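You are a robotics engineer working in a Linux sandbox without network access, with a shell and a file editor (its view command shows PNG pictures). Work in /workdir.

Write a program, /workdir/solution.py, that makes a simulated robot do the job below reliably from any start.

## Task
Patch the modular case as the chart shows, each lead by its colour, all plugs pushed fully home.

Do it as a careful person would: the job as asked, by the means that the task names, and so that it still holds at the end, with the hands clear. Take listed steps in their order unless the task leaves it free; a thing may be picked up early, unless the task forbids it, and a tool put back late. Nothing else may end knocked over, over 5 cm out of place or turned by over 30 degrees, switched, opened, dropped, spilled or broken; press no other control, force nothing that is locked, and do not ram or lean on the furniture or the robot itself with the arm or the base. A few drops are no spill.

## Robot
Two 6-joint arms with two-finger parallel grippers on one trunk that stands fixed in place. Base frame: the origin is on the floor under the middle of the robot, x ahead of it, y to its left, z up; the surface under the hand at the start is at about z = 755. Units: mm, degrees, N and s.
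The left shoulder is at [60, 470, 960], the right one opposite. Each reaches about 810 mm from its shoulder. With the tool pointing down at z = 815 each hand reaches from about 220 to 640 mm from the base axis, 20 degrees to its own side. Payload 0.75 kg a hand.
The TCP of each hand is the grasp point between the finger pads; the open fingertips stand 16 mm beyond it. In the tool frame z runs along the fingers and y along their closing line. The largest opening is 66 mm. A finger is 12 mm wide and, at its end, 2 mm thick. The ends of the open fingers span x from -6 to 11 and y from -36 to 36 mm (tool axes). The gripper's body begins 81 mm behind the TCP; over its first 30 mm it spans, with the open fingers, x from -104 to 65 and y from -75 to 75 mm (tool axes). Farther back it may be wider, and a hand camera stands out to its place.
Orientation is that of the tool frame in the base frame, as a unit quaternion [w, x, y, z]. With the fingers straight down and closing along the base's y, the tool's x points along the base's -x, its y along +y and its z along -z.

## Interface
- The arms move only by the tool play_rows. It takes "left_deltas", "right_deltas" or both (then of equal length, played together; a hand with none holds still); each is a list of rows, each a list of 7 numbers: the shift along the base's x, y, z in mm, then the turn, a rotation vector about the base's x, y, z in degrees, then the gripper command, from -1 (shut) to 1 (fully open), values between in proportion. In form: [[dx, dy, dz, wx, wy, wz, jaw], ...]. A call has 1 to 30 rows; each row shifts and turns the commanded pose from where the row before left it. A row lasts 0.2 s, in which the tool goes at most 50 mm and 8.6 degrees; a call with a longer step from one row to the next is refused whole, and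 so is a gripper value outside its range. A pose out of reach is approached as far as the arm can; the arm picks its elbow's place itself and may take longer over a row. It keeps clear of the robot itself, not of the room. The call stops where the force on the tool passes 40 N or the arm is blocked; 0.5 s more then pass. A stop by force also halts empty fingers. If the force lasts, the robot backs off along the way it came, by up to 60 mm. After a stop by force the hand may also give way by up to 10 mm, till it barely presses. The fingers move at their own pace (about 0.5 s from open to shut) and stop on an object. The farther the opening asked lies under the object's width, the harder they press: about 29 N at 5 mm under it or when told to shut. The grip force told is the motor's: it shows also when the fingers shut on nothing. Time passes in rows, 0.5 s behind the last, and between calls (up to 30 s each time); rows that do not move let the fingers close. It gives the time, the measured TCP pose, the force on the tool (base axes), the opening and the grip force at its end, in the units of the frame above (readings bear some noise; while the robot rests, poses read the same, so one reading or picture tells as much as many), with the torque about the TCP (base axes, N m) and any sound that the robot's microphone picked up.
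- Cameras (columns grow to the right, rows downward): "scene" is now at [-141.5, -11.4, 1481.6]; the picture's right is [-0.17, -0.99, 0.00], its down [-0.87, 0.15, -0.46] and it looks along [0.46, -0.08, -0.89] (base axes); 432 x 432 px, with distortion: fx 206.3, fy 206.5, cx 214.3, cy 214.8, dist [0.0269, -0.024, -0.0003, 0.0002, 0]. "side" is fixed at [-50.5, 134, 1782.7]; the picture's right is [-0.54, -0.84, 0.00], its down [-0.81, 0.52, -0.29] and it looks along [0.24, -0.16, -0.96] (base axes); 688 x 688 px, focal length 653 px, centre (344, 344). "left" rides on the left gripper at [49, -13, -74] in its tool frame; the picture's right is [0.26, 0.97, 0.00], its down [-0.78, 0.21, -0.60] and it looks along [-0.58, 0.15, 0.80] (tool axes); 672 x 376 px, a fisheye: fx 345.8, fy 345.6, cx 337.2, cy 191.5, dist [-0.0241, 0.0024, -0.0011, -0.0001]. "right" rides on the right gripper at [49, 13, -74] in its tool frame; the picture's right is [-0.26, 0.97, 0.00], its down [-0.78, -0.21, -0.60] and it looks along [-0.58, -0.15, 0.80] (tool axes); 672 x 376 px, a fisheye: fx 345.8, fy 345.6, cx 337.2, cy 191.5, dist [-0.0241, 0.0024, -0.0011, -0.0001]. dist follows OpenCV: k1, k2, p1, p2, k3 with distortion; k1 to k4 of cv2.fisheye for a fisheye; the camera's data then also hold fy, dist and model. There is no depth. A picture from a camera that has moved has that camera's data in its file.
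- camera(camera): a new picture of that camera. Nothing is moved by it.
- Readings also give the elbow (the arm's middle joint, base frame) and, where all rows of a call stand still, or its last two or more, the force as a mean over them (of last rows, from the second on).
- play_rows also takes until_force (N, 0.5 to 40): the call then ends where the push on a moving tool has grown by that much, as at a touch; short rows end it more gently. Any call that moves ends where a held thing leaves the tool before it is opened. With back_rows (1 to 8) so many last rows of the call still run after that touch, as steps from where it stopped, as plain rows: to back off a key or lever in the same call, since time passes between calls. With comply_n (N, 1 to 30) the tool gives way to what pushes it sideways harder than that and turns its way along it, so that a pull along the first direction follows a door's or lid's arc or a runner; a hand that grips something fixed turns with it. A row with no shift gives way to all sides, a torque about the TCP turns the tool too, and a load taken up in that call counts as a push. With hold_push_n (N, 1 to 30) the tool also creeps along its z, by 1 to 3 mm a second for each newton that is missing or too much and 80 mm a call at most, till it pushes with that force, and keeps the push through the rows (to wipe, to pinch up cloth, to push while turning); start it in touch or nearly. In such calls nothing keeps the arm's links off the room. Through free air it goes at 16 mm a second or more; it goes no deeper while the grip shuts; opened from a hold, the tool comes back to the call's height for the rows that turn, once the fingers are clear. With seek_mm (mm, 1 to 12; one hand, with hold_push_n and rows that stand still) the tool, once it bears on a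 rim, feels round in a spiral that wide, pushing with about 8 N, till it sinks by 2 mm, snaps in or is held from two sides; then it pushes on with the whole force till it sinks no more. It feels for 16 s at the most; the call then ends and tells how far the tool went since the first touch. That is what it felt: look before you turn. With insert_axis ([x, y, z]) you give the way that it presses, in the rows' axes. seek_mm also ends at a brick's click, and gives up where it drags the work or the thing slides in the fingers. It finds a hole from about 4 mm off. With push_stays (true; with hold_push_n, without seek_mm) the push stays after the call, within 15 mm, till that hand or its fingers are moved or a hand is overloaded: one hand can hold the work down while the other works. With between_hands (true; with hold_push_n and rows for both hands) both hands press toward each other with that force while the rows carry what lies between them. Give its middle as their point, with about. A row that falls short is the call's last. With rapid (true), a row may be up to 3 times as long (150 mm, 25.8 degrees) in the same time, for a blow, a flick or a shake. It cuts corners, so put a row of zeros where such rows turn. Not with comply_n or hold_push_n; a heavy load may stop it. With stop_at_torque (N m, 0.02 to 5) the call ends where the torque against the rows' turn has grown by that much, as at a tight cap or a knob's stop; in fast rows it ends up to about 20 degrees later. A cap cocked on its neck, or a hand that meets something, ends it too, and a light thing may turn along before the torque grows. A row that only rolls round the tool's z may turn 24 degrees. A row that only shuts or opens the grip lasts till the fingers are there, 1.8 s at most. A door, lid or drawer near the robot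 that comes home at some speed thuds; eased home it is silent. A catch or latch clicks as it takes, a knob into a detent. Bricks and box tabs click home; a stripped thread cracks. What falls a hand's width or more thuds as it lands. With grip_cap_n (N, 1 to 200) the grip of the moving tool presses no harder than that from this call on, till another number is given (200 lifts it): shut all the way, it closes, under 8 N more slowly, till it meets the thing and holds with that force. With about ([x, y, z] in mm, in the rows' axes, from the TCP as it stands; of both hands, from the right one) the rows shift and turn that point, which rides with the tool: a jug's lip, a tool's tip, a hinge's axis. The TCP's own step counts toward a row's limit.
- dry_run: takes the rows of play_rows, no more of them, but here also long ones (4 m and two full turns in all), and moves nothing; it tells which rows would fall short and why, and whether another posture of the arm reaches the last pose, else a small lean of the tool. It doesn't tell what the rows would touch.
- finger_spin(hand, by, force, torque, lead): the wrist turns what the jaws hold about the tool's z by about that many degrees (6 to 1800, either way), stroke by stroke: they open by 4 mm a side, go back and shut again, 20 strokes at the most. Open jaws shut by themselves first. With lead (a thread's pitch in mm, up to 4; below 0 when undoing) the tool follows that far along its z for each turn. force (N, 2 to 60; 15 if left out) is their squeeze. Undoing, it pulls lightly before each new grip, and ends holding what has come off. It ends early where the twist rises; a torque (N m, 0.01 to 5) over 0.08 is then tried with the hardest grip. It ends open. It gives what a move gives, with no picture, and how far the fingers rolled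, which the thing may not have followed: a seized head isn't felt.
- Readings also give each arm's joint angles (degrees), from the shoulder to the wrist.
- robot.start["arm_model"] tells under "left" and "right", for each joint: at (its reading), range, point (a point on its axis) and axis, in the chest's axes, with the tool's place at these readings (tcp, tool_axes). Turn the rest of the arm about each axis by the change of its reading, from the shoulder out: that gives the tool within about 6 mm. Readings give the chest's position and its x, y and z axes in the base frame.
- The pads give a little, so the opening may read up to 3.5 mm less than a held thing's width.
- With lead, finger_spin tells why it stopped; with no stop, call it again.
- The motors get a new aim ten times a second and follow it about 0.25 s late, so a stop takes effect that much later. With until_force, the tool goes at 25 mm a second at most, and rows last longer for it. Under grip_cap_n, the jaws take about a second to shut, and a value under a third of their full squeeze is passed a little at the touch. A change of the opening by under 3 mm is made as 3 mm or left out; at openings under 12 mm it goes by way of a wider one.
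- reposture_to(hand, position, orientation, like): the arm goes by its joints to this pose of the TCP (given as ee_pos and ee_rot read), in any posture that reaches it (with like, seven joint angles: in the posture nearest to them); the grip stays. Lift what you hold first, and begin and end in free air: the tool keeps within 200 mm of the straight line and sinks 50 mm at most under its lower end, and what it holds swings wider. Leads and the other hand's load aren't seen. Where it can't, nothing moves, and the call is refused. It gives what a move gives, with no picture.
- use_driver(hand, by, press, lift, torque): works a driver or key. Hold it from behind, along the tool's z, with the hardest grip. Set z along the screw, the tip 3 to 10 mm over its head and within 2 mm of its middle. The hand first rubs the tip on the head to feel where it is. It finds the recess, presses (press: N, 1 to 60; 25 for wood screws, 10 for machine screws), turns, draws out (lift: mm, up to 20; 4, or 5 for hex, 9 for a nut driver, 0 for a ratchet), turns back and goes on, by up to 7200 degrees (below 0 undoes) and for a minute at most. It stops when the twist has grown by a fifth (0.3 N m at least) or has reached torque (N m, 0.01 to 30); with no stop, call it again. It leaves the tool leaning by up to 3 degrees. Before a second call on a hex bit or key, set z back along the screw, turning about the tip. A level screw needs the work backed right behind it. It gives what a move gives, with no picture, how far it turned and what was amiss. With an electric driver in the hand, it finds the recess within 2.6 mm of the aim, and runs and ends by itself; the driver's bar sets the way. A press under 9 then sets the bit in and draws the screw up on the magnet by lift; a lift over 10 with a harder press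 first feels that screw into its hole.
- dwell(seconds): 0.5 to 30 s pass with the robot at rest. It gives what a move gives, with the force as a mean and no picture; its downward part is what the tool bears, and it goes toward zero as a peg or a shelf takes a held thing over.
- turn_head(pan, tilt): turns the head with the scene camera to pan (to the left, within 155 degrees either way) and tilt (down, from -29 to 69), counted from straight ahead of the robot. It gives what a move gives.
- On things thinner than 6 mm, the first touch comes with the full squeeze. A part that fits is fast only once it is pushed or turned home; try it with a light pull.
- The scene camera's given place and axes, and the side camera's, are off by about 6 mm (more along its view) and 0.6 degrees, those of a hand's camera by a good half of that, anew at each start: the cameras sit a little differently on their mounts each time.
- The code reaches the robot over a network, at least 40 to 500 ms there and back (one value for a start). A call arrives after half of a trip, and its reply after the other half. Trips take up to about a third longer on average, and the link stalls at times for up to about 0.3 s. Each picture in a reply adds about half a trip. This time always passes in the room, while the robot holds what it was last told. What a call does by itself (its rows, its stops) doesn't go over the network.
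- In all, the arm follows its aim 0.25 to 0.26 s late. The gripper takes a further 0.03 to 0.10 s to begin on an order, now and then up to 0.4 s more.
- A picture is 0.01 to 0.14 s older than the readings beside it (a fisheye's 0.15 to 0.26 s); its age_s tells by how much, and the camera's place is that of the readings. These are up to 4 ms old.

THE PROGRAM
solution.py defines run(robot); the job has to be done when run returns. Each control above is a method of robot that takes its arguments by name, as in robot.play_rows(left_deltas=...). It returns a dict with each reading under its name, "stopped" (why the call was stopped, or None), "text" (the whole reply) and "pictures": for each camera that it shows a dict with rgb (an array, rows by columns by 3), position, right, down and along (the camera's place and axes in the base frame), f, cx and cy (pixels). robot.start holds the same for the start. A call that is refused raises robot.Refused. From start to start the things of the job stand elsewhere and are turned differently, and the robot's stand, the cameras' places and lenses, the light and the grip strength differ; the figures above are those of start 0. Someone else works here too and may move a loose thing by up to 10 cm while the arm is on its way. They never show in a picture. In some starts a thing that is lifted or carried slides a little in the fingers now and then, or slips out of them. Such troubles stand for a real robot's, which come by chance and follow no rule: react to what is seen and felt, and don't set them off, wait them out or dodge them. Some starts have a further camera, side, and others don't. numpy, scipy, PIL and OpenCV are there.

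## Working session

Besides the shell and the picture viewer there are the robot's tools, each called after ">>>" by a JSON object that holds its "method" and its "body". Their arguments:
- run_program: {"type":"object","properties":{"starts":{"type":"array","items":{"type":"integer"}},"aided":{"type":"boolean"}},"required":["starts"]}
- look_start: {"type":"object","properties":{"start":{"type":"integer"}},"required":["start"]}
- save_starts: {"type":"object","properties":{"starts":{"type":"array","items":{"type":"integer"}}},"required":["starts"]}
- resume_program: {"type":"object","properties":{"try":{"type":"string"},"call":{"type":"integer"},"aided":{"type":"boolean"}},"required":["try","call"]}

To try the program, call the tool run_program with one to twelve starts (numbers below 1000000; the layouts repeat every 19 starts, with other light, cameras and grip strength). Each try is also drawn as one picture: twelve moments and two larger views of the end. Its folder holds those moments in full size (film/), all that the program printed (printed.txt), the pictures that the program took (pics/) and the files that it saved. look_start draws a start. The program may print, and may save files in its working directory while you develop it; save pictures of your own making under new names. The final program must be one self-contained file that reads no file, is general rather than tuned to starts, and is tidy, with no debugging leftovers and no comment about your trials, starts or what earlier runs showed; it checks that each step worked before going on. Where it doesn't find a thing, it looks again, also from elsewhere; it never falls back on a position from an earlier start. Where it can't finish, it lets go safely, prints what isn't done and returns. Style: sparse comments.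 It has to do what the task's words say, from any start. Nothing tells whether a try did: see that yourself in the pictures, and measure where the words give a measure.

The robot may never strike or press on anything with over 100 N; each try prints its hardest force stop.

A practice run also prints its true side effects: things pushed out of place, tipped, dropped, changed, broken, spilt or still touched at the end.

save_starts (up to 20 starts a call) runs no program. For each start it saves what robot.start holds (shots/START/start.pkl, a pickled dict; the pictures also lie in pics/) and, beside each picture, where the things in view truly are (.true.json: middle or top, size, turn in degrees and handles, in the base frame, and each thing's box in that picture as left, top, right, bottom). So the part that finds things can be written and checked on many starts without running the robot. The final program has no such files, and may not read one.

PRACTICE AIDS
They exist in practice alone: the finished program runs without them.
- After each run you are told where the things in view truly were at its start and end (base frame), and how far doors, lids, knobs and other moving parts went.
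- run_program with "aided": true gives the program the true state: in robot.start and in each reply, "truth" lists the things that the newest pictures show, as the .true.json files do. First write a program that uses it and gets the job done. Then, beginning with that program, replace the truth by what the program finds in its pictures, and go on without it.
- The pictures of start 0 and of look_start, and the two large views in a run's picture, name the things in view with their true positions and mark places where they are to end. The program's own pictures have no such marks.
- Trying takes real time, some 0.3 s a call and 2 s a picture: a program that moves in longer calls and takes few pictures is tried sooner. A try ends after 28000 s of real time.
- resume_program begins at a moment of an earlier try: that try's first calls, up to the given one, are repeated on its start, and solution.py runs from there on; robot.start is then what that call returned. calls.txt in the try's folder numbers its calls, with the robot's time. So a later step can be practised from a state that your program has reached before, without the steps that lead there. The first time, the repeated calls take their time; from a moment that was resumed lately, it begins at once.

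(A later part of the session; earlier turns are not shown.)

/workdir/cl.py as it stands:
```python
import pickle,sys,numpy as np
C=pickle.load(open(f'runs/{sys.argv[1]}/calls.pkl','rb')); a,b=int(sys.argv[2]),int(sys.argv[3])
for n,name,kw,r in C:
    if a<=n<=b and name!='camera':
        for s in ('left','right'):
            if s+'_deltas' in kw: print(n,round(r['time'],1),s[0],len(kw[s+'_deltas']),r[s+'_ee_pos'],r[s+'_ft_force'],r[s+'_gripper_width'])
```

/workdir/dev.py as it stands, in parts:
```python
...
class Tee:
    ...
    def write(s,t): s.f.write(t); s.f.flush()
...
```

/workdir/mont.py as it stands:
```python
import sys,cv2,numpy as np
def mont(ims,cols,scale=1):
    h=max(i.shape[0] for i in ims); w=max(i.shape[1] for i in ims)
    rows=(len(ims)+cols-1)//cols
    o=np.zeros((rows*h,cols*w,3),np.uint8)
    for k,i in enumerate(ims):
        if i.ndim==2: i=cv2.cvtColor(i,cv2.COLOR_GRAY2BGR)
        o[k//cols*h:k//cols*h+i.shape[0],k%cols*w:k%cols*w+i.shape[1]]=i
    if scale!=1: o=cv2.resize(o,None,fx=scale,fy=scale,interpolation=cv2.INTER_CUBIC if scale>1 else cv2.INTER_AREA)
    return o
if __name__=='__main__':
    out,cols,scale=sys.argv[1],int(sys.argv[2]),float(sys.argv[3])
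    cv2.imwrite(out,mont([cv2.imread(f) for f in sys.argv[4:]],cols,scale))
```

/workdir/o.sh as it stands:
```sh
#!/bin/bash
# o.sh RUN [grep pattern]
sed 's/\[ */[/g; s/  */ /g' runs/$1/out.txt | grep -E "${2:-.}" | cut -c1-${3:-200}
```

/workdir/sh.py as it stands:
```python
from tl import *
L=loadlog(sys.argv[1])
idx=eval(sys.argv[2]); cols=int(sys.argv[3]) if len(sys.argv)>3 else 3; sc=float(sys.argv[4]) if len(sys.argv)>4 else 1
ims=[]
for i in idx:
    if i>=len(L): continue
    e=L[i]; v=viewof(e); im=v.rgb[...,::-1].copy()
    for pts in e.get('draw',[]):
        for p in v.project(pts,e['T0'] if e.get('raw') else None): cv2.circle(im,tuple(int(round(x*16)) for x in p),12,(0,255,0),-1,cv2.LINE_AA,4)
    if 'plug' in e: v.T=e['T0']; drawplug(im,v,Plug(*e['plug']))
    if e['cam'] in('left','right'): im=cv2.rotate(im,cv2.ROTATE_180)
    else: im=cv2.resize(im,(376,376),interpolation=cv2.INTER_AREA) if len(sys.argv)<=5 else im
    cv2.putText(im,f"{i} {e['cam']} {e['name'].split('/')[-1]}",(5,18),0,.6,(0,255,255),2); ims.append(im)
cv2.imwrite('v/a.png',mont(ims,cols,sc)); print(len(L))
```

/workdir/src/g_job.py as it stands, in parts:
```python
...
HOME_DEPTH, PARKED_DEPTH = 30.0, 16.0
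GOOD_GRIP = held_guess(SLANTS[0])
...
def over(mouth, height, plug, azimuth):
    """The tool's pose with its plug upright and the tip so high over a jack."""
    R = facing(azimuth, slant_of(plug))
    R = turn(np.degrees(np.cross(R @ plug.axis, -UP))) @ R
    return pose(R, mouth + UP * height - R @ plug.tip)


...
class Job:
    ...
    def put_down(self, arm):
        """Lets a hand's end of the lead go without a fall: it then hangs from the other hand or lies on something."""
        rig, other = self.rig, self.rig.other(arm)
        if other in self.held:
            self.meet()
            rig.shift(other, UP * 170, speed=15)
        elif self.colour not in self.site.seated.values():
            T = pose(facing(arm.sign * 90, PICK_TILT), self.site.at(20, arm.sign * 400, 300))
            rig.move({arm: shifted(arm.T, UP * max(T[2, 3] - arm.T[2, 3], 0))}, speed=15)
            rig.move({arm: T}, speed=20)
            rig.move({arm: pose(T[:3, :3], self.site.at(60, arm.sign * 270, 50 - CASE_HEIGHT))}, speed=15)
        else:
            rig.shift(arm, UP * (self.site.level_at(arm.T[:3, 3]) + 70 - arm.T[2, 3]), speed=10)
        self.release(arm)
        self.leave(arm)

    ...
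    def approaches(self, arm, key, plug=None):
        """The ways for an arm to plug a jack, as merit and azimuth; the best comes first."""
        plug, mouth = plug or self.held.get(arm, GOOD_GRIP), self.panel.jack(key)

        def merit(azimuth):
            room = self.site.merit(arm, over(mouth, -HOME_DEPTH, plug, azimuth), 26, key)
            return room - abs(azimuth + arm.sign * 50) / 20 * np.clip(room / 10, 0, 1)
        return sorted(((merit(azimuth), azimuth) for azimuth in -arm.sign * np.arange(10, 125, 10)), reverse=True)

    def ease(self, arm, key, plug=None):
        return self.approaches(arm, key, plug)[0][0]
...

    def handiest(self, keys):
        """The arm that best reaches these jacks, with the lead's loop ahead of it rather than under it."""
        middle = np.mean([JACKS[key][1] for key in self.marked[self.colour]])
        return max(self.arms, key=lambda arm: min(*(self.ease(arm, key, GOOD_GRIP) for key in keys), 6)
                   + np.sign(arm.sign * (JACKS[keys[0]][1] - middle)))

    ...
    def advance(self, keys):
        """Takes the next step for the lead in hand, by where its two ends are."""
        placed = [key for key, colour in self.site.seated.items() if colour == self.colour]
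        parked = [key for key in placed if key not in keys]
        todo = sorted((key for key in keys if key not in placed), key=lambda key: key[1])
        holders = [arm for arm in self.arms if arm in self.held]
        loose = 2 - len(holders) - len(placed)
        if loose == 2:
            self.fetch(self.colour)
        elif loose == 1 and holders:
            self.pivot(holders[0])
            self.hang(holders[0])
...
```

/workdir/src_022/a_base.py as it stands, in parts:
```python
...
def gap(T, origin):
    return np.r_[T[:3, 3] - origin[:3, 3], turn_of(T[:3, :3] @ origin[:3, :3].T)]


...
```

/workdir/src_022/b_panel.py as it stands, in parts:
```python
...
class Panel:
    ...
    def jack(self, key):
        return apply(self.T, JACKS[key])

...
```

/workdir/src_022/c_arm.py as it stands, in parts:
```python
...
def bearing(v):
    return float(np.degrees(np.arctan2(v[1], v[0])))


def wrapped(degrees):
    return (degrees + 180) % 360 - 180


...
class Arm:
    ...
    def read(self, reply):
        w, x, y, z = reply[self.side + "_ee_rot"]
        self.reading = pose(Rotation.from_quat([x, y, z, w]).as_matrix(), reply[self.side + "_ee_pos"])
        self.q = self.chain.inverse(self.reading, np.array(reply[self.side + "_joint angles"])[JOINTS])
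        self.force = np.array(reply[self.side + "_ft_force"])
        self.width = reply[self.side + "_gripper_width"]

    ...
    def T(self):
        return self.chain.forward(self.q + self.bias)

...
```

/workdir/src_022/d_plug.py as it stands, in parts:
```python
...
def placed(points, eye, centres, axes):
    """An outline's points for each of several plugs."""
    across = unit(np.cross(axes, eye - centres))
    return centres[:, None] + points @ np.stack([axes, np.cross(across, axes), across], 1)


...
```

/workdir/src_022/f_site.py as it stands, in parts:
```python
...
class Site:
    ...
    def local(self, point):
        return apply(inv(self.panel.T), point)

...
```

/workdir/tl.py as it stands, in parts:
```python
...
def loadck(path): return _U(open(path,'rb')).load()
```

```bash
cd /workdir && for s in 26 23 20 30 46 35 33 36; do echo == $s; ./o.sh 023_start$s "lead:|review|UNDONE|case|insert.*False|>>.*(stop|thud|slid|left the)" 200; done; cat > t33.py <<'E'
from tl import *
for d in sorted(glob.glob(f'runs/{sys.argv[1]}_start*')):
    cks=sorted(glob.glob(d+'/ck_*.pkl'),key=lambda p:int(p.split('_')[-1][:-4]))
    a,b=loadck(cks[0]),loadck(cks[-1]); print(d[5:],a.panel.T[:3,3].round(),round(bearing(a.panel.T[:3,0]),1),gap(b.panel.T,a.panel.T)[[0,1,5]].round(1))
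E
python3 t33.py 023; python3 t33.py 022
```

```text
== 26
#653 t=896 p135 insert left (0, 3) -80 8.85273527460078 False
#732 t=1002 p147 case [14.9 -7.8 -0.1 -0.3 -0.2 3.8]
blue lead: the panel is not seen where it was
#767 t=1046 p152 case [-2.3 -18.1 -0.4 -0.1 -0.1 4.3]
#858 t=1172 p172 insert left (0, 3) -90 5.961226031910192 False
#960 t=1316 p189 review F0:0.58/31 F1:0.56/31 F2:0.53/32 F3:0.55/31 F5:0.56/31 F7:0.57/32 B0:0.49/31 B2:0.62/31 B3:0.50/29 B5:0.54/31 B6:0.57/31 B7:0.56/31
UNDONE []
== 23
#636 t=977 p127 insert left (0, 4) -70 13.735895657059784 False
#933 t=1423 p178 review F0:0.60/32 F1:0.62/32 F2:0.50/32 F3:0.63/32 F5:0.58/32 F7:0.60/32 B0:0.56/31 B2:0.61/31 B3:0.52/31 B5:0.59/31 B6:0.59/31 B7:0.60/31
UNDONE []
== 20
white lead: the pin did not go into its jack
#271 t=366 p61 case [0.6 -1.6 1.8 0.3 0.5 0.2]
#634 t=829 p134 insert left (0, 5) -60 6.954299507820841 False
#865 t=1126 p175 review F0:0.57/31 F1:0.56/31 F2:0.50/31 F3:0.58/31 F5:0.58/31 F7:0.60/32 B0:0.50/31 B2:0.58/31 B3:0.48/31 B5:0.56/30 B6:0.59/31 B7:0.56/31
UNDONE []
== 30
white lead: the pin did not go into its jack
#269 t=354 p60 case [0.5 -1. -0.6 -0. -0.1 0.1]
#702 t=878 p145 insert left (0, 5) -50 18.378623062589213 False
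#913 t=1142 p185 review F0:0.57/31 F1:0.57/32 F2:0.56/29 F3:0.53/31 F5:0.53/31 F7:0.53/32 B0:0.60/31 B2:0.61/31 B3:0.57/29 B5:0.56/31 B6:0.52/31 B7:0.55/31
UNDONE []
== 46
#674 t=897 p131 insert left (0, 5) -80 9.942111507643085 False
#916 t=1224 p173 review F0:0.56/31 F1:0.57/32 F2:0.45/32 F3:0.56/32 F5:0.54/31 F7:0.56/32 B0:0.52/31 B2:0.58/30 B3:0.45/31 B5:0.53/31 B6:0.57/31 B7:0.55/31
UNDONE []
== 35
 >>#184 ['stopped in row 2 (left hand): the force on the tool passed its limit at 40 N (the readings are from after the stop); the commanded pose is now the measured one']
 >>#317 ['stopped in row 2 (left hand): the force on the tool passed its limit at 40 N (the readings are from after the stop); the commanded pose is now the measured one']
#865 t=1077 p167 review F0:0.58/31 F1:0.58/32 F2:0.49/32 F3:0.58/32 F5:0.59/32 F7:0.59/32 B0:0.52/31 B2:0.62/31 B3:0.51/29 B5:0.60/31 B6:0.59/31 B7:0.59/31
UNDONE []
== 33
#871 t=1296 p172 review F0:0.61/31 F1:0.60/31 F2:0.56/32 F3:0.59/32 F5:0.62/31 F7:0.57/32 B0:0.53/31 B2:0.62/31 B3:0.54/29 B5:0.59/31 B6:0.60/31 B7:0.57/31
UNDONE []
== 36
red lead: the hanging plug was not seen at rest
#114 t=191 p33 case [-2.6 1.9 -1.9 -0. -0.6 0. ]
#692 t=1047 p143 insert left (0, 3) -70 7.509975794912704 False
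#961 t=1445 p189 review F0:0.58/31 F1:0.57/32 F2:0.51/32 F3:0.59/32 F5:0.57/29 F7:0.58/32 B0:0.51/31 B2:0.62/30 B3:0.46/29 B5:0.58/31 B6:0.59/31 B7:0.57/31
UNDONE []
023_start20 [355. -91. 808.] -1.1 [-0.   0.2 -0.1]
023_start23 [ 361. -152.  806.] -0.1 [0. 0. 0.]
023_start26 [ 304. -212.  806.] -0.2 [-22.    8.5  -8.3]
023_start30 [464. -47. 807.] 0.5 [ 0.1  0.  -0. ]
023_start33 [259. -99. 806.] 0.5 [0. 0. 0.]
023_start35 [297. -88. 807.] -0.3 [0. 0. 0.]
023_start36 [ 345. -151.  806.] 2.5 [ 0.1 -0.1  0.1]
023_start46 [ 255. -149.  807.] 0.4 [0. 0. 0.]
022_start0 [311. -51. 807.] 0.0 [ 0.2 -0.1 -0. ]
022_start107 [396.  12. 806.] 0.2 [0. 0. 0.]
022_start27 [ 256. -149.  807.] 0.4 [-0.  0.  0.]
022_start3 [358. -51. 807.] 0.1 [0. 0. 0.]
022_start48 [446. -59. 807.] 3.2 [0.3 0.2 0. ]
022_start7 [ 304. -212.  805.] -0.2 [ 1.5 55.8 -4.3]
```

```bash
cd /workdir && sed 's/\[ */[/g; s/  */ /g' runs/023_start35/out.txt | grep -B9 -A9 ">>#184" | cut -c1-130; sed 's/\[ */[/g; s/  */ /g' runs/023_start26/out.txt | awk '/^#709 /||/^#71[0-9] /,/^#800 /' | grep -v " push " | sed -E 's/tip=\[[^]]*\]//'| cut -c1-190 | head -40;  python3 cl.py 023_start26 712 762
```

```text
#173 t=228 p41 panel 26 [0.3 0.1 0.2]
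#173 t=228 p41 standing [0.64 c=[318.6 51.7 832. ] ax=[0.01, -0.01, -1.0]] | T z=822 err=[0.7 -2.4 -0. ] tilt 0.8/1 [0.4 -0.6 -20.
#177 t=233 p41 neck 6.0 [1.3 -2.3 1.4 -0.3 -0.3 0.1]
#178 t=234 p41 push 19 8 [2.1 -2.8 -17. ] [5.2 -7.5 17.3] 
#179 t=235 p41 push 20 11 [2.1 -2.3 -17.5] [4.9 -6.7 21.2] 
#180 t=236 p41 push 20 14 [2.3 -2.4 -17.8] [8.6 -10.9 24.7] 
#181 t=237 p41 push 21 17 [2.1 -2.3 -17.9] [4.7 -4.4 24.8] 
#182 t=238 p41 push 21 20 [2.1 -2. -18.4] [0.5 4. 24.8] 
#183 t=240 p41 push 21 23 [2.1 -2. -18.3] [8.6 -10.3 30.7] 
 >>#184 ['stopped in row 2 (left hand): the force on the tool passed its limit at 40 N (the readings are from after the stop); the
#188 t=245 p42 panel 22 [0.6 -0.1 0. ]
#188 t=245 p42 standing [0.62 c=[318.6 52. 829.8] ax=[0.01, -0.01, -1.0]] | T z=820 err=[0.7 -2.1 -0.2] tilt 0.8/1 [0.5 -0.1 -22.6
#191 t=249 p42 neck 6.1 [0.3 -0.9 0.4 0.1 -0.2 0.2]
#192 t=250 p42 push 22 8 [1.7 -2.2 -20.3] [1.5 -3.7 15.4] 
#193 t=251 p42 push 23 11 [1. -0.5 -22.5] [3.6 -5.4 17.3] 
#194 t=252 p42 push 26 11 [0.9 -0.7 -23.2] [1.5 -3.1 19.4] 
 >>#195 ['heard: snap']
#195 t=253 p42 push 26 14 [0.9 -0.5 -26.4] [3.8 -5. 21.2] heard: snap
#196 t=254 p42 push 26 0 [0.7 -0.7 -26.4] [-3.7 6.8 2.8] heard: snap
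#709 t=970 p144 panel 19 [0. 0.4 0.3]
#709 t=970 p144 standing [0.62 c=[323.9 -352.5 819.5] ax=[-0.0, -0.01, -1.0]] | T z=812 err=[-2.2 -1.6 -2.5] tilt 0.5/1 [-0.3 -0.6 -31. ]
#711 t=974 p144 state blue [] [(0, 3), (1, 7)]
#717 t=982 p145 panel 10 [-0.5 -0.3 0.2]
#717 t=982 p145 standing [0.63 c=[282.1 -192.3 836.7] ax=[0.02, 0.02, -1.0]] | T z=828 err=[-1.7 -2.1 -1.3] tilt 1.8/1 dir 1.6 [0.2 1. -13.9]
#727 t=994 p146 held r 0.66 n1 slant 26.9 c=[0.2 0.2 13.3]  (own 0.66 alone 0.66 26.9 0.0) w=12.6 | T z=876 err=[-2. -1.7 -1.3] tilt 1.7/1 dir 0.3
#727 t=994 p146 state blue ['r'] [(1, 7)]
#728 t=994 p146 insert right (0, 5) 10 13.426053793446954 True
#732 t=1002 p147 held r 0.59 n2 slant 27.4 c=[-0. 0.2 13.7]  (own 0.53 alone 0.53 27.8 0.4) w=12.6 | T z=915 err=[-1.3 -0.9 -1.4] tilt 2.6/3
#732 t=1002 p147 panel 0 [0. 0. 0.]
#732 t=1002 p147 case [14.9 -7.8 -0.1 -0.3 -0.2 3.8]
#735 t=1006 p148 held r 0.60 n3 slant 27.3 c=[0.1 0.2 13.6]  (own 0.61 alone 0.62 27.3 0.2) w=12.6 | T z=872 err=[-0.8 -2.3 -1.7] tilt 0.7/1
#735 t=1006 p148 panel 32 [0.5 -0.5 0.3]
#738 t=1009 p149 held r 0.55 n4 slant 27.4 c=[-0. 0.2 13.7]  (own 0.42 alone 0.52 34.1 10.3) w=12.6 | T z=853 err=[-0.6 -2.3 -2.3] tilt 0.2/1
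#738 t=1009 p149 panel 37 [0.2 -0.6 -0. ]
#747 t=1019 p150 held r 0.48 n4 slant 27.4 c=[0. 0.2 13.7]  (own 0.37 alone 0.46 14.1 21.2) w=12.6 | T z=830 err=[-1.1 -2. -1.7] tilt 0.1/2
#747 t=1019 p150 entered [-0.6 -0.4 -12.2]
#759 t=1034 p151 panel 0 [-0. -0. 0.]
#759 t=1034 p151 standing [0.23 c=[266.6 -267.4 806.2] ax=[0.02, -0.04, -1.0]] | T z=826 err=[12.8 -9.8 -29.8] tilt 2.5/1 [0.3 -1.1 -44.3]
blue lead: the panel is not seen where it was
#759 t=1034 p151 state blue [] [(1, 7), (0, 5)]
#767 t=1046 p152 case [-2.3 -18.1 -0.4 -0.1 -0.1 4.3]
#774 t=1058 p153 panel 32 [0.5 -0.4 0. ]
#774 t=1058 p153 standing [0.55 c=[251.6 -259.4 835.1] ax=[0.04, -0.01, -1.0]] | T z=826 err=[-2. -1.5 -0.9] tilt 2.2/1 [1.2 -0. -15.4]
#778 t=1063 p153 neck 2.2 [1.4 1.4 7. 1.1 -0.5 -0.1]
 >>#782 ['heard: snap']
#787 t=1073 p154 panel 27 [0.9 -0.3 0.1]
#787 t=1073 p154 standing [0.46 c=[251.5 -259.9 821.4] ax=[0.03, 0.0, -1.0]] | T z=812 err=[-2.2 -1.9 -0.6] tilt 1.7/0 [0.8 0.2 -29.1]
#789 t=1078 p154 done blue [('red', [59, 100, 96], 143), ('white', [41, 78, 63], 96), ('green', [-17, 39, 59], 87), ('blue', [-35, -73, 67], 99), ('purple', [28, 12, 65], 82)] [[2, 2, 812], 
#791 t=1079 p155 state orange [] []
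#801 t=1092 p157 lying [0.59 c=[451.7 66. 761.7] ax=[0.0, -1.0, 0.0]] | T z=762 err=[-0.2 -2. -0.3] tilt 90.0/90 dir 0.2 0
#809 t=1101 p158 held l 0.57 n1 slant 65.5 c=[2. -0. 12.6]  (own 0.57 alone 0.57 65.5 0.0) w=12.5 | T z=802 err=[-0.7 -2.7 -0.7] tilt 90.3/90 dir 0.4
#809 t=1101 p158 state orange ['l'] []
#816 t=1111 p159 held l 0.61 n1 slant 41.8 c=[2.6 -0. 11. ]  (own 0.61 alone 0.61 41.8 0.0) w=12.6 | T z=816 err=[-0.7 -1.4 -0.8] tilt 39.6/40 dir 0.7
#823 t=1121 p160 held l 0.64 n1 slant 35.2 c=[2.3 -0. 11.3]  (own 0.64 alone 0.64 35.2 0.0) w=12.6 | T z=815 err=[-1.2 -2. -1.2] tilt 32.9/33 dir 0.4
 >>#825 ['left hand out of reach, approached as far as the arm can: row 13 (row 13: joint 5 at its end (1 is at the shoulder); short by 3.0 mm and 0.0 degrees)']
#829 t=1136 p161 hanging [0.63 c=[124.6 8.4 910.2] ax=[-0.0, 0.12, -0.99]] | T z=901 err=[-10.4 13.6 -0.8] tilt 6.9/1 dir 6.9 [7.6 13.2 9.8]
#831 t=1139 p162 hanging [0.64 c=[126.7 1. 909.2] ax=[-0.0, 0.07, -1.0]] | T z=899 err=[-1.4 -12.3 0.2] tilt 3.9/3 [9.7 5.8 8.8]
#833 t=1141 p163 hanging [0.62 c=[123.5 9.9 907.6] ax=[0.0, 0.1, -1.0]] | T z=898 err=[-3.5 -5.2 -0.4] tilt 5.5/3 [6.5 14.6 7.2]
#835 t=1143 p164 hanging [0.62 c=[126.8 12.8 904.6] ax=[-0.01, 0.05, -1.0]] | T z=898 err=[-1.3 0.4 -3.4] tilt 3.1/3 [9.8 17.6 4.2]
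713 977.4 r 10 [297.8, -272.5, 1023.2] [-8.4, -3.8, -4.4] 25.6
714 979.4 r 6 [300.7, -273.3, 910.0] [3.2, -0.3, 5.8] 25.6
715 981.3 r 6 [290.2, -218.1, 881.2] [-8.3, -8.3, 1.3] 25.6
718 984.8 r 4 [290.6, -200.9, 861.2] [-6.0, -11.0, 2.8] 25.6
719 985.7 r 1 [290.2, -194.8, 857.4] [3.5, -2.8, 5.4] 25.6
720 986.6 r 1 [288.2, -194.4, 852.9] [-1.0, -5.3, 3.7] 25.6
721 988.2 r 3 [288.4, -194.1, 852.8] [2.8, -3.9, 4.8] 12.6
722 989.4 r 2 [288.2, -193.6, 862.6] [-2.2, -1.1, -8.9] 12.6
723 990.5 r 2 [288.1, -194.2, 870.9] [-1.7, -2.2, -8.3] 12.6
724 991.7 r 2 [288.4, -194.8, 881.1] [-0.9, -3.8, -10.2] 12.6
725 992.8 r 2 [287.2, -193.2, 901.6] [-1.3, -2.4, -8.5] 12.6
729 996.5 r 3 [286.6, -193.6, 937.1] [-0.5, -1.1, -9.8] 12.6
730 1000.3 r 15 [276.4, -275.5, 934.3] [12.8, 3.6, -5.1] 12.6
733 1004.3 r 4 [257.8, -268.9, 892.0] [2.5, 0.8, 6.2] 12.6
736 1007.6 r 2 [260.8, -272.4, 872.5] [-0.5, 1.7, 5.8] 12.6
739 1011.1 r 1 [260.8, -272.2, 867.9] [1.1, -1.1, 3.4] 12.6
740 1012.1 r 1 [261.8, -271.6, 865.6] [-0.9, 2.0, 5.9] 12.6
741 1013.0 r 1 [261.7, -272.8, 864.6] [1.5, 2.2, 5.7] 12.6
742 1014.0 r 1 [260.8, -273.1, 863.2] [0.4, 3.3, 4.6] 12.6
743 1015.4 r 3 [261.9, -273.5, 856.7] [-0.1, 2.5, 4.8] 12.6
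744 1016.5 r 2 [262.0, -273.1, 853.4] [0.9, 1.1, 6.1] 12.6
745 1017.7 r 2 [261.4, -273.7, 850.3] [0.2, -1.1, 6.0] 12.6
748 1021.2 r 2 [261.7, -273.6, 847.1] [0.4, -2.5, 6.9] 12.6
749 1022.3 r 2 [262.1, -273.7, 844.3] [2.2, 3.5, 12.6] 12.6
750 1023.5 r 2 [262.4, -273.6, 842.4] [2.2, 3.0, 13.2] 12.6
751 1024.6 r 2 [262.4, -273.9, 840.0] [2.9, 2.0, 14.4] 12.6
752 1025.8 r 2 [262.5, -273.7, 837.7] [-0.6, -6.0, 10.7] 12.6
753 1027.0 r 2 [262.6, -274.0, 836.4] [4.1, 4.7, 15.4] 12.6
754 1028.1 r 2 [262.4, -274.0, 834.5] [0.3, -2.6, 16.1] 12.6
755 1029.3 r 2 [262.2, -273.8, 834.6] [0.5, -6.4, -2.4] 12.6
756 1030.8 r 3 [261.9, -274.5, 834.2] [-2.0, -3.2, 1.0] 25.0
757 1032.6 r 5 [240.1, -278.3, 875.7] [0.7, -0.7, -7.0] 25.6
760 1035.7 l 3 [227.6, 330.5, 1067.4] [5.4, -6.2, 3.3] 25.6
761 1037.1 r 3 [240.6, -275.4, 880.0] [1.2, -1.4, -7.3] 25.6
762 1038.8 r 5 [240.8, -270.2, 933.8] [0.2, 0.6, -8.7] 25.6
```

```bash
cd /workdir && python3 sh.py 023_start26 "[138,143,144,145,146,147,148,149,150,151,152,153]" 3 0.7
```

```text
190
```

View /workdir/v/a.png

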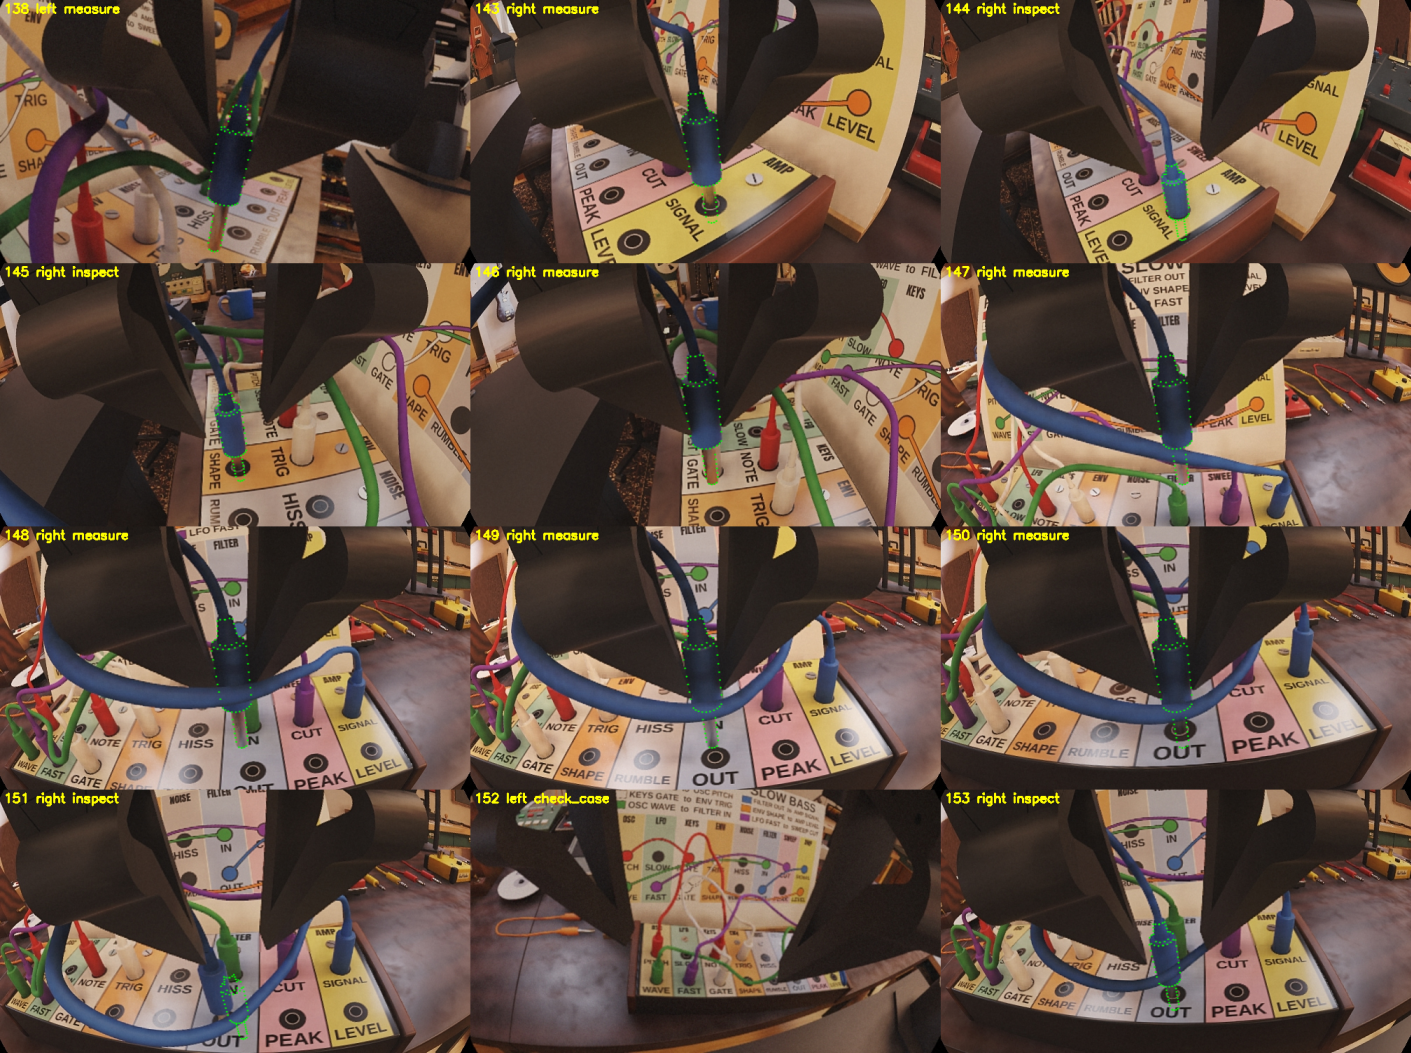

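```bash
cd /workdir && cat > t34.py <<'E'
from tl import *
for run,call in (('023_start26',711),('023_start23',None),('023_start36',None),('023_start20',None),('023_start46',None)):
    cks=sorted(glob.glob(f'runs/{run}/ck_*.pkl'),key=lambda p:int(p.split('_')[-1][:-4]))
    for c in cks:
        j=loadck(c)
        pl=[k for k,v in j.site.seated.items() if v==j.colour]
        if len(pl)==2 and not j.held:
            r=j.arms[1]
            for key in {pl[0],j.marked[j.colour][0]}:
                keep=dict(j.site.seated)
                if key not in pl: del j.site.seated[pl[0]]
                print(run,j.colour,pl,key,[int(round(j.site.merit(r,over(j.panel.jack(key),-30,GOOD_GRIP,az),26,key))) for az in range(10,125,10)],j.approaches(r,key)[0][1])
                j.site.seated=keep
E
python3 t34.py; for s in 23 36; do ./o.sh 023_start$s "insert right \(0, 5"; done;  ./o.sh 022_start27 "insert right \(0, 5"; ./o.sh 022_start48 "insert right \(0, 5"; grep -h " insert " runs/02[23]_start*/out.txt | awk '{print $5,$6,$7,$8}' | sort | uniq -c | awk '{k=$2 $3 $4; a[k]=a[k]" "$5"x"$1} END{for(k in a)print k,a[k]}' | sort
```

```text
023_start26 blue [(0, 3), (1, 7)] (0, 3) [12, 14, 11, 6, 4, 5, 10, 13, 13, 16, 13, 7] 100
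023_start26 blue [(0, 3), (1, 7)] (0, 5) [15, 9, 4, 1, 3, 7, 13, 12, 8, 11, 13, 7] 10
023_start26 blue [(1, 7), (0, 5)] (1, 7) [6, 1, 1, 5, 10, 16, 19, 19, 19, 19, 19, 19] 70
023_start26 blue [(1, 7), (0, 5)] (0, 5) [17, 11, 5, 1, 1, 6, 12, 10, 8, 14, 10, 4] 10
023_start26 orange [(0, 3), (0, 7)] (0, 3) [13, 17, 13, 8, 4, 4, 8, 13, 15, 14, 8, 1] 20
023_start23 blue [(0, 4), (1, 7)] (0, 4) [19, 17, 12, 9, 8, 11, 15, 12, 8, 11, 15, 15] 10
023_start23 blue [(0, 4), (1, 7)] (0, 5) [18, 13, 9, 6, 7, 10, 16, 12, 8, 11, 13, 7] 10
023_start36 blue [(0, 3), (1, 7)] (0, 3) [12, 13, 16, 12, 10, 11, 14, 14, 13, 15, 14, 9] 30
023_start36 blue [(0, 3), (1, 7)] (0, 5) [19, 13, 8, 6, 6, 9, 14, 14, 9, 9, 14, 9] 10
023_start20 blue [(0, 5), (1, 7)] (0, 5) [19, 19, 14, 11, 10, 11, 15, 12, 8, 12, 11, 6] 20
023_start46 blue [(0, 5), (1, 7)] (0, 5) [19, 18, 13, 7, 3, 2, 6, 11, 8, 11, 13, 7] 10
#721 t=1100 p139 insert right (0, 5) 10 15.775187133622921 True
#783 t=1175 p155 insert right (0, 5) 10 15.984277689792322 True
#759 t=1060 p142 insert right (0, 5) 20 18.5 True
#787 t=1102 p148 insert right (0, 5) 10 18.0 True
#762 t=978 p158 insert right (0, 5) 50 18.70772625661732 True
left(0,0)  -10x1 -20x1 -30x3 -50x9
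left(0,1)  -10x1 -100x1 -20x3 -80x9
left(0,2)  -30x1 -50x13 -70x1
left(0,3)  -10x9 -70x1 -80x7 -90x1
left(0,4)  -70x1
left(0,5)  -50x3 -60x2 -70x1 -80x1 -90x1
left(1,0)  -40x3 -50x11 -70x1
left(1,1)  -100x2 -80x1
right(0,3)  20x1 90x2
right(0,5)  10x4 20x1 50x1
right(0,7)  10x7 100x1 30x1 50x1 60x1 70x2 90x1
right(1,1)  10x1 20x1
right(1,2)  20x2 30x2 40x1 50x9
right(1,3)  40x3 50x8 70x1 80x3 90x1
right(1,5)  10x2 20x2 30x3 50x3 70x2 80x3
right(1,6)  50x2 60x1 70x5 80x4 90x2
right(1,7)  60x6 70x3 80x4 90x1
```

```bash
cd /workdir && python3 - <<'E'
p='src/g_job.py'; s=open(p).read()
def rep(a,b,n=1):
    global s
    assert s.count(a)==n,(a,s.count(a)); s=s.replace(a,b)
rep('''        plug, mouth = plug or self.held.get(arm, GOOD_GRIP), self.panel.jack(key)

        def merit(azimuth):
            room = self.site.merit(arm, over(mouth, -HOME_DEPTH, plug, azimuth), 26, key)
            return room - abs(azimuth + arm.sign * 50) / 20 * np.clip(room / 10, 0, 1)
''','''        plug, mouth = plug or self.held.get(arm, GOOD_GRIP), self.panel.jack(key)
        cords = [bearing(self.panel.jack(end) - mouth) for end in self.placed() if end != key]

        def merit(azimuth):
            room = self.site.merit(arm, over(mouth, -HOME_DEPTH, plug, azimuth), 26, key)
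            over_cord = any(abs(wrapped(cord - azimuth)) > 120 for cord in cords)
            return room - (abs(azimuth + arm.sign * 50) / 20 + 6 * over_cord) * np.clip(room / 10, 0, 1)
''')
rep('''    def handiest(self, keys):
''','''    def placed(self):
        return [key for key, colour in self.site.seated.items() if colour == self.colour]

    def handiest(self, keys):
''')
rep('''        placed = [key for key, colour in self.site.seated.items() if colour == self.colour]
        parked''','''        placed = self.placed()
        parked''')
rep('elif self.colour not in self.site.seated.values():','elif not self.placed():')
open(p,'w').write(s)
E
python3 t34.py | cut -c1-45,85-; sed 's/\[ */[/g; s/  */ /g' runs/023_start36/out.txt | grep -B10 "not seen at rest" | cut -c1-150; cat src/a_base.py | sed -n 1,186p
```

```text
023_start26 blue [(0, 3), (1, 7)] (0, 3) [12,] 20
023_start26 blue [(0, 3), (1, 7)] (0, 5) [15,0
023_start26 blue [(1, 7), (0, 5)] (1, 7) [6, ] 70
023_start26 blue [(1, 7), (0, 5)] (0, 5) [17,10
023_start26 orange [(0, 3), (0, 7)] (0, 3) [1] 20
023_start23 blue [(0, 4), (1, 7)] (0, 4) [19,5] 10
023_start23 blue [(0, 4), (1, 7)] (0, 5) [18, 10
023_start36 blue [(0, 3), (1, 7)] (0, 3) [12,, 9] 30
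023_start36 blue [(0, 3), (1, 7)] (0, 5) [19,0
023_start20 blue [(0, 5), (1, 7)] (0, 5) [19, 6] 20
023_start46 blue [(0, 5), (1, 7)] (0, 5) [19,10
#90 t=156 p23 hanging [0.66 c=[119.5 9.9 903.2] ax=[0.03, 0.1, -0.99]] | T z=893 err=[0.8 19.9 0.2] tilt 5.9/1 dir 5.7 [-24.7 16.5 3.5]
#92 t=159 p24 hanging [0.66 c=[118.5 8.7 901.6] ax=[0.02, 0.07, -1.0]] | T z=892 err=[1.7 -0.6 -0.4] tilt 4.4/3 [-25.7 15.4 2. ]
#94 t=162 p25 hanging [0.68 c=[118.6 0.8 902.2] ax=[0.02, 0.05, -1.0]] | T z=892 err=[1.8 -6.7 0.2] tilt 3.2/3 [-25.6 7.4 2.6]
#96 t=164 p26 hanging [0.65 c=[118.8 5.7 900.3] ax=[0.02, 0.05, -1.0]] | T z=892 err=[2.1 0.2 -1.7] tilt 3.0/3 [-25.4 12.4 0.7]
#98 t=167 p27 hanging [0.65 c=[118.6 2.6 902.1] ax=[0.03, 0.06, -1.0]] | T z=892 err=[1.8 -2.8 0.1] tilt 3.7/3 [-25.6 9.3 2.5]
#100 t=170 p28 hanging [0.65 c=[119.2 10.8 897.7] ax=[0.02, 0.02, -1.0]] | T z=892 err=[2.4 5. -4.3] tilt 1.4/3 [-25. 17.4 -1.9]
#102 t=173 p29 hanging [0.65 c=[118.7 4.3 901.2] ax=[0.02, 0.05, -1.0]] | T z=892 err=[1.9 -1.2 -0.8] tilt 3.2/3 [-25.6 10.9 1.6]
#104 t=176 p30 hanging [0.65 c=[119.3 10.1 898.1] ax=[0.01, 0.02, -1.0]] | T z=892 err=[2.4 4.3 -3.9] tilt 1.5/3 [-24.9 16.7 -1.5]
#106 t=178 p31 hanging [0.65 c=[118.7 4.9 900.9] ax=[0.02, 0.05, -1.0]] | T z=892 err=[1.9 -0.6 -1.1] tilt 3.0/3 [-25.5 11.6 1.3]
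#108 t=181 p32 hanging [0.65 c=[119.6 13.6 896.2] ax=[0.01, 0.0, -1.0]] | T z=892 err=[2.7 7.6 -5.8] tilt 0.6/3 [-24.6 20.2 -3.4]
red lead: the hanging plug was not seen at rest
import contextlib
import copy
import itertools
import re

import cv2
import numpy as np
from scipy.spatial.transform import Rotation

SIDES = ("left", "right")
UP = np.array([0.0, 0.0, 1.0])
RANDOM = np.random.default_rng(0)


class Setback(Exception):
    """A step did not work; the state of the job says how to go on."""


def unit(v):
    v = np.asarray(v, float)
    return v / np.maximum(np.linalg.norm(v, axis=-1, keepdims=True), 1e-12)


def norm(v):
    return float(np.linalg.norm(v))


def turn(degrees):
    return Rotation.from_rotvec(np.radians(degrees)).as_matrix()


def turn_of(R):
    return np.degrees(Rotation.from_matrix(R).as_rotvec())


def angle(a, b):
    return float(np.degrees(np.arccos(np.clip(unit(a) @ unit(b), -1, 1))))


def pose(R, p):
    T = np.eye(4)
    u, _, v = np.linalg.svd(R)
    T[:3, :3], T[:3, 3] = u @ v, p
    return T


def inv(T):
    return pose(T[:3, :3].T, -T[:3, :3].T @ T[:3, 3])


def apply(T, points):
    return np.asarray(points, float) @ T[:3, :3].T + T[:3, 3]


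def nudged(T, step):
    """T shifted by step[:3] and turned about its own origin by step[3:]."""
    return pose(turn(step[3:]) @ T[:3, :3], T[:3, 3] + step[:3])


def shifted(T, by):
    return pose(T[:3, :3], T[:3, 3] + by)


def gap(T, origin):
    return np.r_[T[:3, 3] - origin[:3, 3], turn_of(T[:3, :3] @ origin[:3, :3].T)]


def slopes(function, x, step=0.01):
    value = function(x)
    return value, np.stack([(function(x + d) - value) / step for d in np.eye(len(x)) * step], 1)


def search(rate, levers, first, size, seeds=1, rounds=9):
    """Cross-entropy search for the z (unit normal prior) with the best rate(z, tolerance in mm)."""
    count = len(levers)
    z = RANDOM.standard_normal((first, count))
    z = z[np.argsort(0.003 * (z ** 2).sum(1) - rate(z, norm(levers) / 2))]
    results = []
    while len(results) < seeds and len(z):
        mean, root = z[0], np.eye(count) * 0.6
        z = z[np.linalg.norm(z - mean, axis=1) > 1.2]
        for k in range(1, rounds + 1):
            tries = mean + RANDOM.standard_normal((size, count)) @ root.T
            tolerance = norm(root * levers[:, None]) * min(0.4, 1 - k / rounds)
            best = tries[np.argsort(0.003 * (tries ** 2).sum(1) - rate(tries, tolerance))[:size // 10]]
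            root = np.linalg.cholesky((best - mean).T @ (best - mean) / len(best) + 0.08 * root @ root.T)
            mean = best.mean(0)
        results.append((float(rate(mean[None], 0)[0]), mean))
    return max(results, key=lambda result: result[0])


class View:
    """A picture with its lens and its pose T (x right, y down, z ahead)."""

    def __init__(self, shot):
        self.rgb = np.ascontiguousarray(shot["rgb"][..., :3])
        self.T = pose(np.array([shot["right"], shot["down"], shot["along"]]).T, shot["position"])
        self.expected, self.slack, self.spread = self.T, (15.0, 4.0), None
        self.f = np.array([shot["f"], shot.get("fy", shot["f"])])
        self.c = np.array([shot["cx"], shot["cy"]])
        self.fisheye = shot.get("model") == "fisheye"
        k = list(shot.get("dist", [0] * 5))
        self.k = k[:4] if self.fisheye else [k[0], k[1], k[4], 0]

    @property
    def eye(self):
        return self.T[:3, 3]

    def _stretch(self, t):
        t2, k = t * t, self.k
        return 1 + t2 * (k[0] + t2 * (k[1] + t2 * (k[2] + t2 * k[3])))

    def project(self, points, T=None):
        T = self.T if T is None else T
        X = (points - T[:3, 3]) @ T[:3, :3]
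        r = np.maximum(np.hypot(X[..., 0], X[..., 1]), 1e-9)
        t = np.minimum(np.arctan2(r, X[..., 2]), 1.5 if self.fisheye else 1.05)
        t = t if self.fisheye else np.tan(t)
        return X[..., :2] * (t * self._stretch(t) / r)[..., None] * self.f + self.c

    def rays(self, pixels):
        m = (np.asarray(pixels, float) - self.c) / self.f
        t = d = np.maximum(np.linalg.norm(m, axis=-1, keepdims=True), 1e-9)
        for _ in range(6):
            t = d / self._stretch(t)
        t = t if self.fisheye else np.arctan(t)
        return np.concatenate([m * np.sin(t) / d, np.cos(t)], -1) @ self.T[:3, :3].T

    def inside(self, pixels, margin=2):
        size = np.array(self.rgb.shape[1::-1])
        return np.all((pixels >= margin) & (pixels <= size - 1 - margin), -1)

    def sample(self, pixels, image=None):
        image = self.rgb if image is None else image
        uv = np.asarray(pixels, np.float32)
        flat = uv.reshape(-1, uv.shape[-2], 2)
        out = cv2.remap(image, flat, None, cv2.INTER_LINEAR, borderMode=cv2.BORDER_REPLICATE)
        return out.reshape(uv.shape[:-1] + image.shape[2:])


class Sheet:
    """A raster on the plane z = 0 of a frame: rows run along -x, columns along -y."""

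    def __init__(self, T, x_range, y_range, step):
        self.T, self.step = T, step
        self.corner = np.array([x_range[1], y_range[1]], float)
        self.shape = (int((x_range[1] - x_range[0]) / step) + 1, int((y_range[1] - y_range[0]) / step) + 1)

    def world(self, cells):
        xy = self.corner - np.asarray(cells, float) * self.step
        return apply(self.T, np.concatenate([xy, np.zeros_like(xy[..., :1])], -1))

    def cell(self, xy):
        return (self.corner - np.asarray(xy, float)[..., :2]) / self.step

    def render(self, view, image=None):
        """The view laid onto the sheet, and where the view covers it."""
        rows, cols = (np.arange(n // 4 + 2) * 4 + 1.5 - 4 for n in np.add(self.shape, 4))
        uv = view.project(self.world(np.stack(np.meshgrid(rows, cols, indexing="ij"), -1)))
        uv = cv2.resize(uv.astype(np.float32), None, fx=4, fy=4)[4:4 + self.shape[0], 4:4 + self.shape[1]]
        return view.sample(uv, image), view.inside(uv)


def peaks(score, floor, apart, most):
    """Sub-pixel local maxima of a score map as (row, column, value), best first."""
    top = (score >= cv2.dilate(score, np.ones((apart, apart), np.uint8))) & (score > floor)
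    top[[0, -1]] = top[:, [0, -1]] = False
    r, c = np.nonzero(top)
    order = np.argsort(-score[r, c])[:most]
    r, c = r[order], c[order]
    s = score[r, c]
    dr = (score[r + 1, c] - score[r - 1, c]) / (2 * (2 * s - score[r + 1, c] - score[r - 1, c]) + 1e-9)
    dc = (score[r, c + 1] - score[r, c - 1]) / (2 * (2 * s - score[r, c + 1] - score[r, c - 1]) + 1e-9)
    return np.stack([r + dr, c + dc, s], 1)


def fit_view(view, points, pixels):
    """Sets the view's pose and its covariance so that the points fall on the pixels; gives the misses."""
    x, prior = np.zeros(6), np.diag(np.repeat(view.slack, 3) ** -2.0)
    for noise in (6.0, 4.0, 2.0, 1.0, 0.6, 0.6):
        miss, J = slopes(lambda x: (view.project(points, nudged(view.expected, x)) - pixels).ravel(), x)
        weighted = J.T / (noise ** 2 + 0.2 * miss ** 2)
        view.spread = np.linalg.inv(weighted @ J + prior)
        x -= view.spread @ (weighted @ miss + prior @ x)
    view.T = nudged(view.expected, x)
    return np.linalg.norm(view.project(points) - pixels, axis=1)
```

```bash
cd /workdir && cat > t35.py <<'E'
from tl import *
for d in sorted(glob.glob('runs/02[23]_start*')):
    cks=sorted(glob.glob(d+'/ck_*.pkl'),key=lambda p:int(p.split('_')[-1][:-4])); j=loadck(cks[0])
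    print(d[5:],{c:[(round(p.score,2),*map(int,j.site.local(p.centre)[:2])) for p in P] for c,P in j.loose.items() if len(P)!=2 and P}, [round(min(p.score for p in P[:2]),2) for c,P in j.loose.items() if P])
E
python3 t35.py | cut -c1-250; grep -h " chart \| far \| calibrated" runs/023_start{26,33}/out.txt | cut -c1-200; cat src/e_chart.py
```

```text
022_start0 {} [0.5, 0.51, 0.52, 0.54, 0.49, 0.65]
022_start107 {} [0.53, 0.5, 0.57, 0.54, 0.45, 0.65]
022_start27 {} [0.55, 0.55, 0.53, 0.55, 0.53, 0.55]
022_start3 {} [0.56, 0.55, 0.58, 0.6, 0.53, 0.6]
022_start48 {} [0.55, 0.55, 0.59, 0.59, 0.51, 0.56]
022_start7 {'orange': [(0.55, 147, 278)], 'yellow': [(0.58, 111, 278)]} [0.57, 0.55, 0.58, 0.55, 0.53, 0.52, 0.59]
023_start20 {} [0.53, 0.52, 0.55, 0.53, 0.53, 0.61]
023_start23 {} [0.53, 0.57, 0.55, 0.6, 0.57, 0.54]
023_start26 {} [0.56, 0.54, 0.53, 0.56, 0.57, 0.61]
023_start30 {} [0.52, 0.57, 0.6, 0.57, 0.59, 0.57]
023_start33 {} [0.56, 0.55, 0.52, 0.55, 0.56, 0.55]
023_start35 {} [0.55, 0.54, 0.53, 0.56, 0.46, 0.61]
023_start36 {'yellow': [(0.53, 134, 261)]} [0.49, 0.52, 0.53, 0.54, 0.6, 0.54, 0.6]
023_start46 {} [0.49, 0.52, 0.57, 0.51, 0.56, 0.55]
#3 t=5 p-1 far 0.9213539361953735
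#30 t=40 p8 calibrated right 9 0 9 [ 0.6  0.1  0.2 -2.9 -0.1 -3.4]
#61 t=88 p18 calibrated left 9 2 18 [ 0.5 -0.   0.  -0.5 -0.6  0.2]
#65 t=102 p19 chart {'green': [(0, 0), (1, 5)], 'purple': [(0, 1), (1, 6)], 'white': [(0, 2), (1, 3)], 'orange': [(0, 3), (0, 7)], 'blue': [(0, 5), (1, 7)], 'red': [(1, 0), (1, 2)]} {'purple', 'red', 
   >>#89 ['left hand out of reach, approached as far as the arm can: row 14 (row 14: joint 5 at its end (1 is at the shoulder); short by 5.0 mm and 1.0 degrees)']
   >>#344 ['left hand out of reach, approached as far as the arm can: row 14 (row 14: joint 5 at its end (1 is at the shoulder); short by 10.0 mm and 1.0 degrees)']
   >>#825 ['left hand out of reach, approached as far as the arm can: row 13 (row 13: joint 5 at its end (1 is at the shoulder); short by 3.0 mm and 0.0 degrees)']
#3 t=4 p-1 far 0.9193642139434814
#30 t=45 p8 calibrated right 9 0 9 [ 0.1  0.3 -0.4  0.6 -0.8 -2.9]
#61 t=99 p18 calibrated left 9 0 18 [ 0.1 -0.1  0.2 -1.   0.3 -1.9]
#65 t=113 p19 chart {'green': [(0, 0), (1, 5)], 'purple': [(0, 1), (1, 6)], 'white': [(0, 2), (1, 3)], 'orange': [(0, 3), (0, 7)], 'blue': [(0, 5), (1, 7)], 'red': [(1, 0), (1, 2)]} {'purple', 'red', 


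# The chart's frame: origin amid its two rows of dots, x up the sheet, y to the left, z toward the reader.
DOTS = {(row, col): np.array([47.0 * (row - 0.5), 47.5 * (3.5 - col), 0]) for row, col in JACKS}
DOT_RADIUS = 9.2
CHART_BEHIND_CASE = pose(turn([0, -68, 0]), [138, 0, 54])
CHART_HALF_WIDTH, CHART_TOP = 212.0, 180.0


def fit_chart(sights, case):
    guess = case @ CHART_BEHIND_CASE
    dots = np.array(list(DOTS.values()))
    sights = sorted(sights, key=lambda s: -s[0].sample(s[0].project(apply(guess, dots))[None], s[1])[..., 3].sum())
    sights = [s for arm in {s[0].arm for s in sights} for s in [s for s in sights if s[0].arm is arm][:3]]
    around = np.radians(np.arange(22.5, 360, 45))
    ring = np.stack([np.cos(around), np.sin(around), 0 * around], 1)
    spread = np.array([6, 12, 9, 2.3, 1.2, 0.9])

    def rate(z, tolerance):
        steps, band_mm = z * spread, np.clip(tolerance, 1.2, 5)
        rims = [(dots[:, None] + ring * (DOT_RADIUS + k * band_mm)).reshape(-1, 3) for k in (-1, 1)]
        rims = [apply(guess, rim @ turn(steps[:, 3:]).transpose(0, 2, 1) + steps[:, None, :3]) for rim in rims]
        scores = []
        for view, image in sights:
            inner, outer = (view.sample(view.project(rim), image) for rim in rims)
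            strong, seen = np.linalg.norm((inner - outer)[..., :3], axis=-1), inner[..., 3] * outer[..., 3]
            scores.append((seen * strong / (strong + 0.2)).sum(1) / (seen.sum(1) + 10))
        return np.mean(scores, 0)

    step = search(rate, spread * [1, 1, 0.5, 0.5, 0.3, 1], first=2500, size=120, seeds=2, rounds=10)[1] * spread
    return guess @ pose(turn(step[3:]), step[:3])


def read_chart(views, case):
    """The chart's frame, and the jacks whose dots bear each colour."""
    sights = [(view, features(view)) for view in views]
    chart = fit_chart(sights, case)

    def median_look(points):
        looks = np.concatenate([view.sample(view.project(apply(chart, points))[None], image)[0] for view, image in sights])
        looks = looks[looks[:, 3] > 0.99]
        return np.median(looks[:, :3], 0) if len(looks) >= len(points) else np.full(3, np.nan)

    disc = np.array([[x, y, 0] for x in range(-6, 7, 2) for y in range(-6, 7, 2) if np.hypot(x, y) < 7])
    paper = {key: median_look(dot + np.array([[x, y, 0] for x in (0, 8, 14) for y in (-17, -14, 14, 17)]))
             for key, dot in DOTS.items()}
    cast = np.nanmean(list(paper.values()), 0)[1:]
    marked = {}
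    for key, dot in DOTS.items():
        look = median_look(dot + disc)
        if np.isfinite(look + paper[key]).all():
            colour = colour_named(look[1:] - cast)
            if colour != "white" or look[0] > paper[key][0] - 0.25:
                marked.setdefault(colour, []).append(key)
    return chart, marked
```

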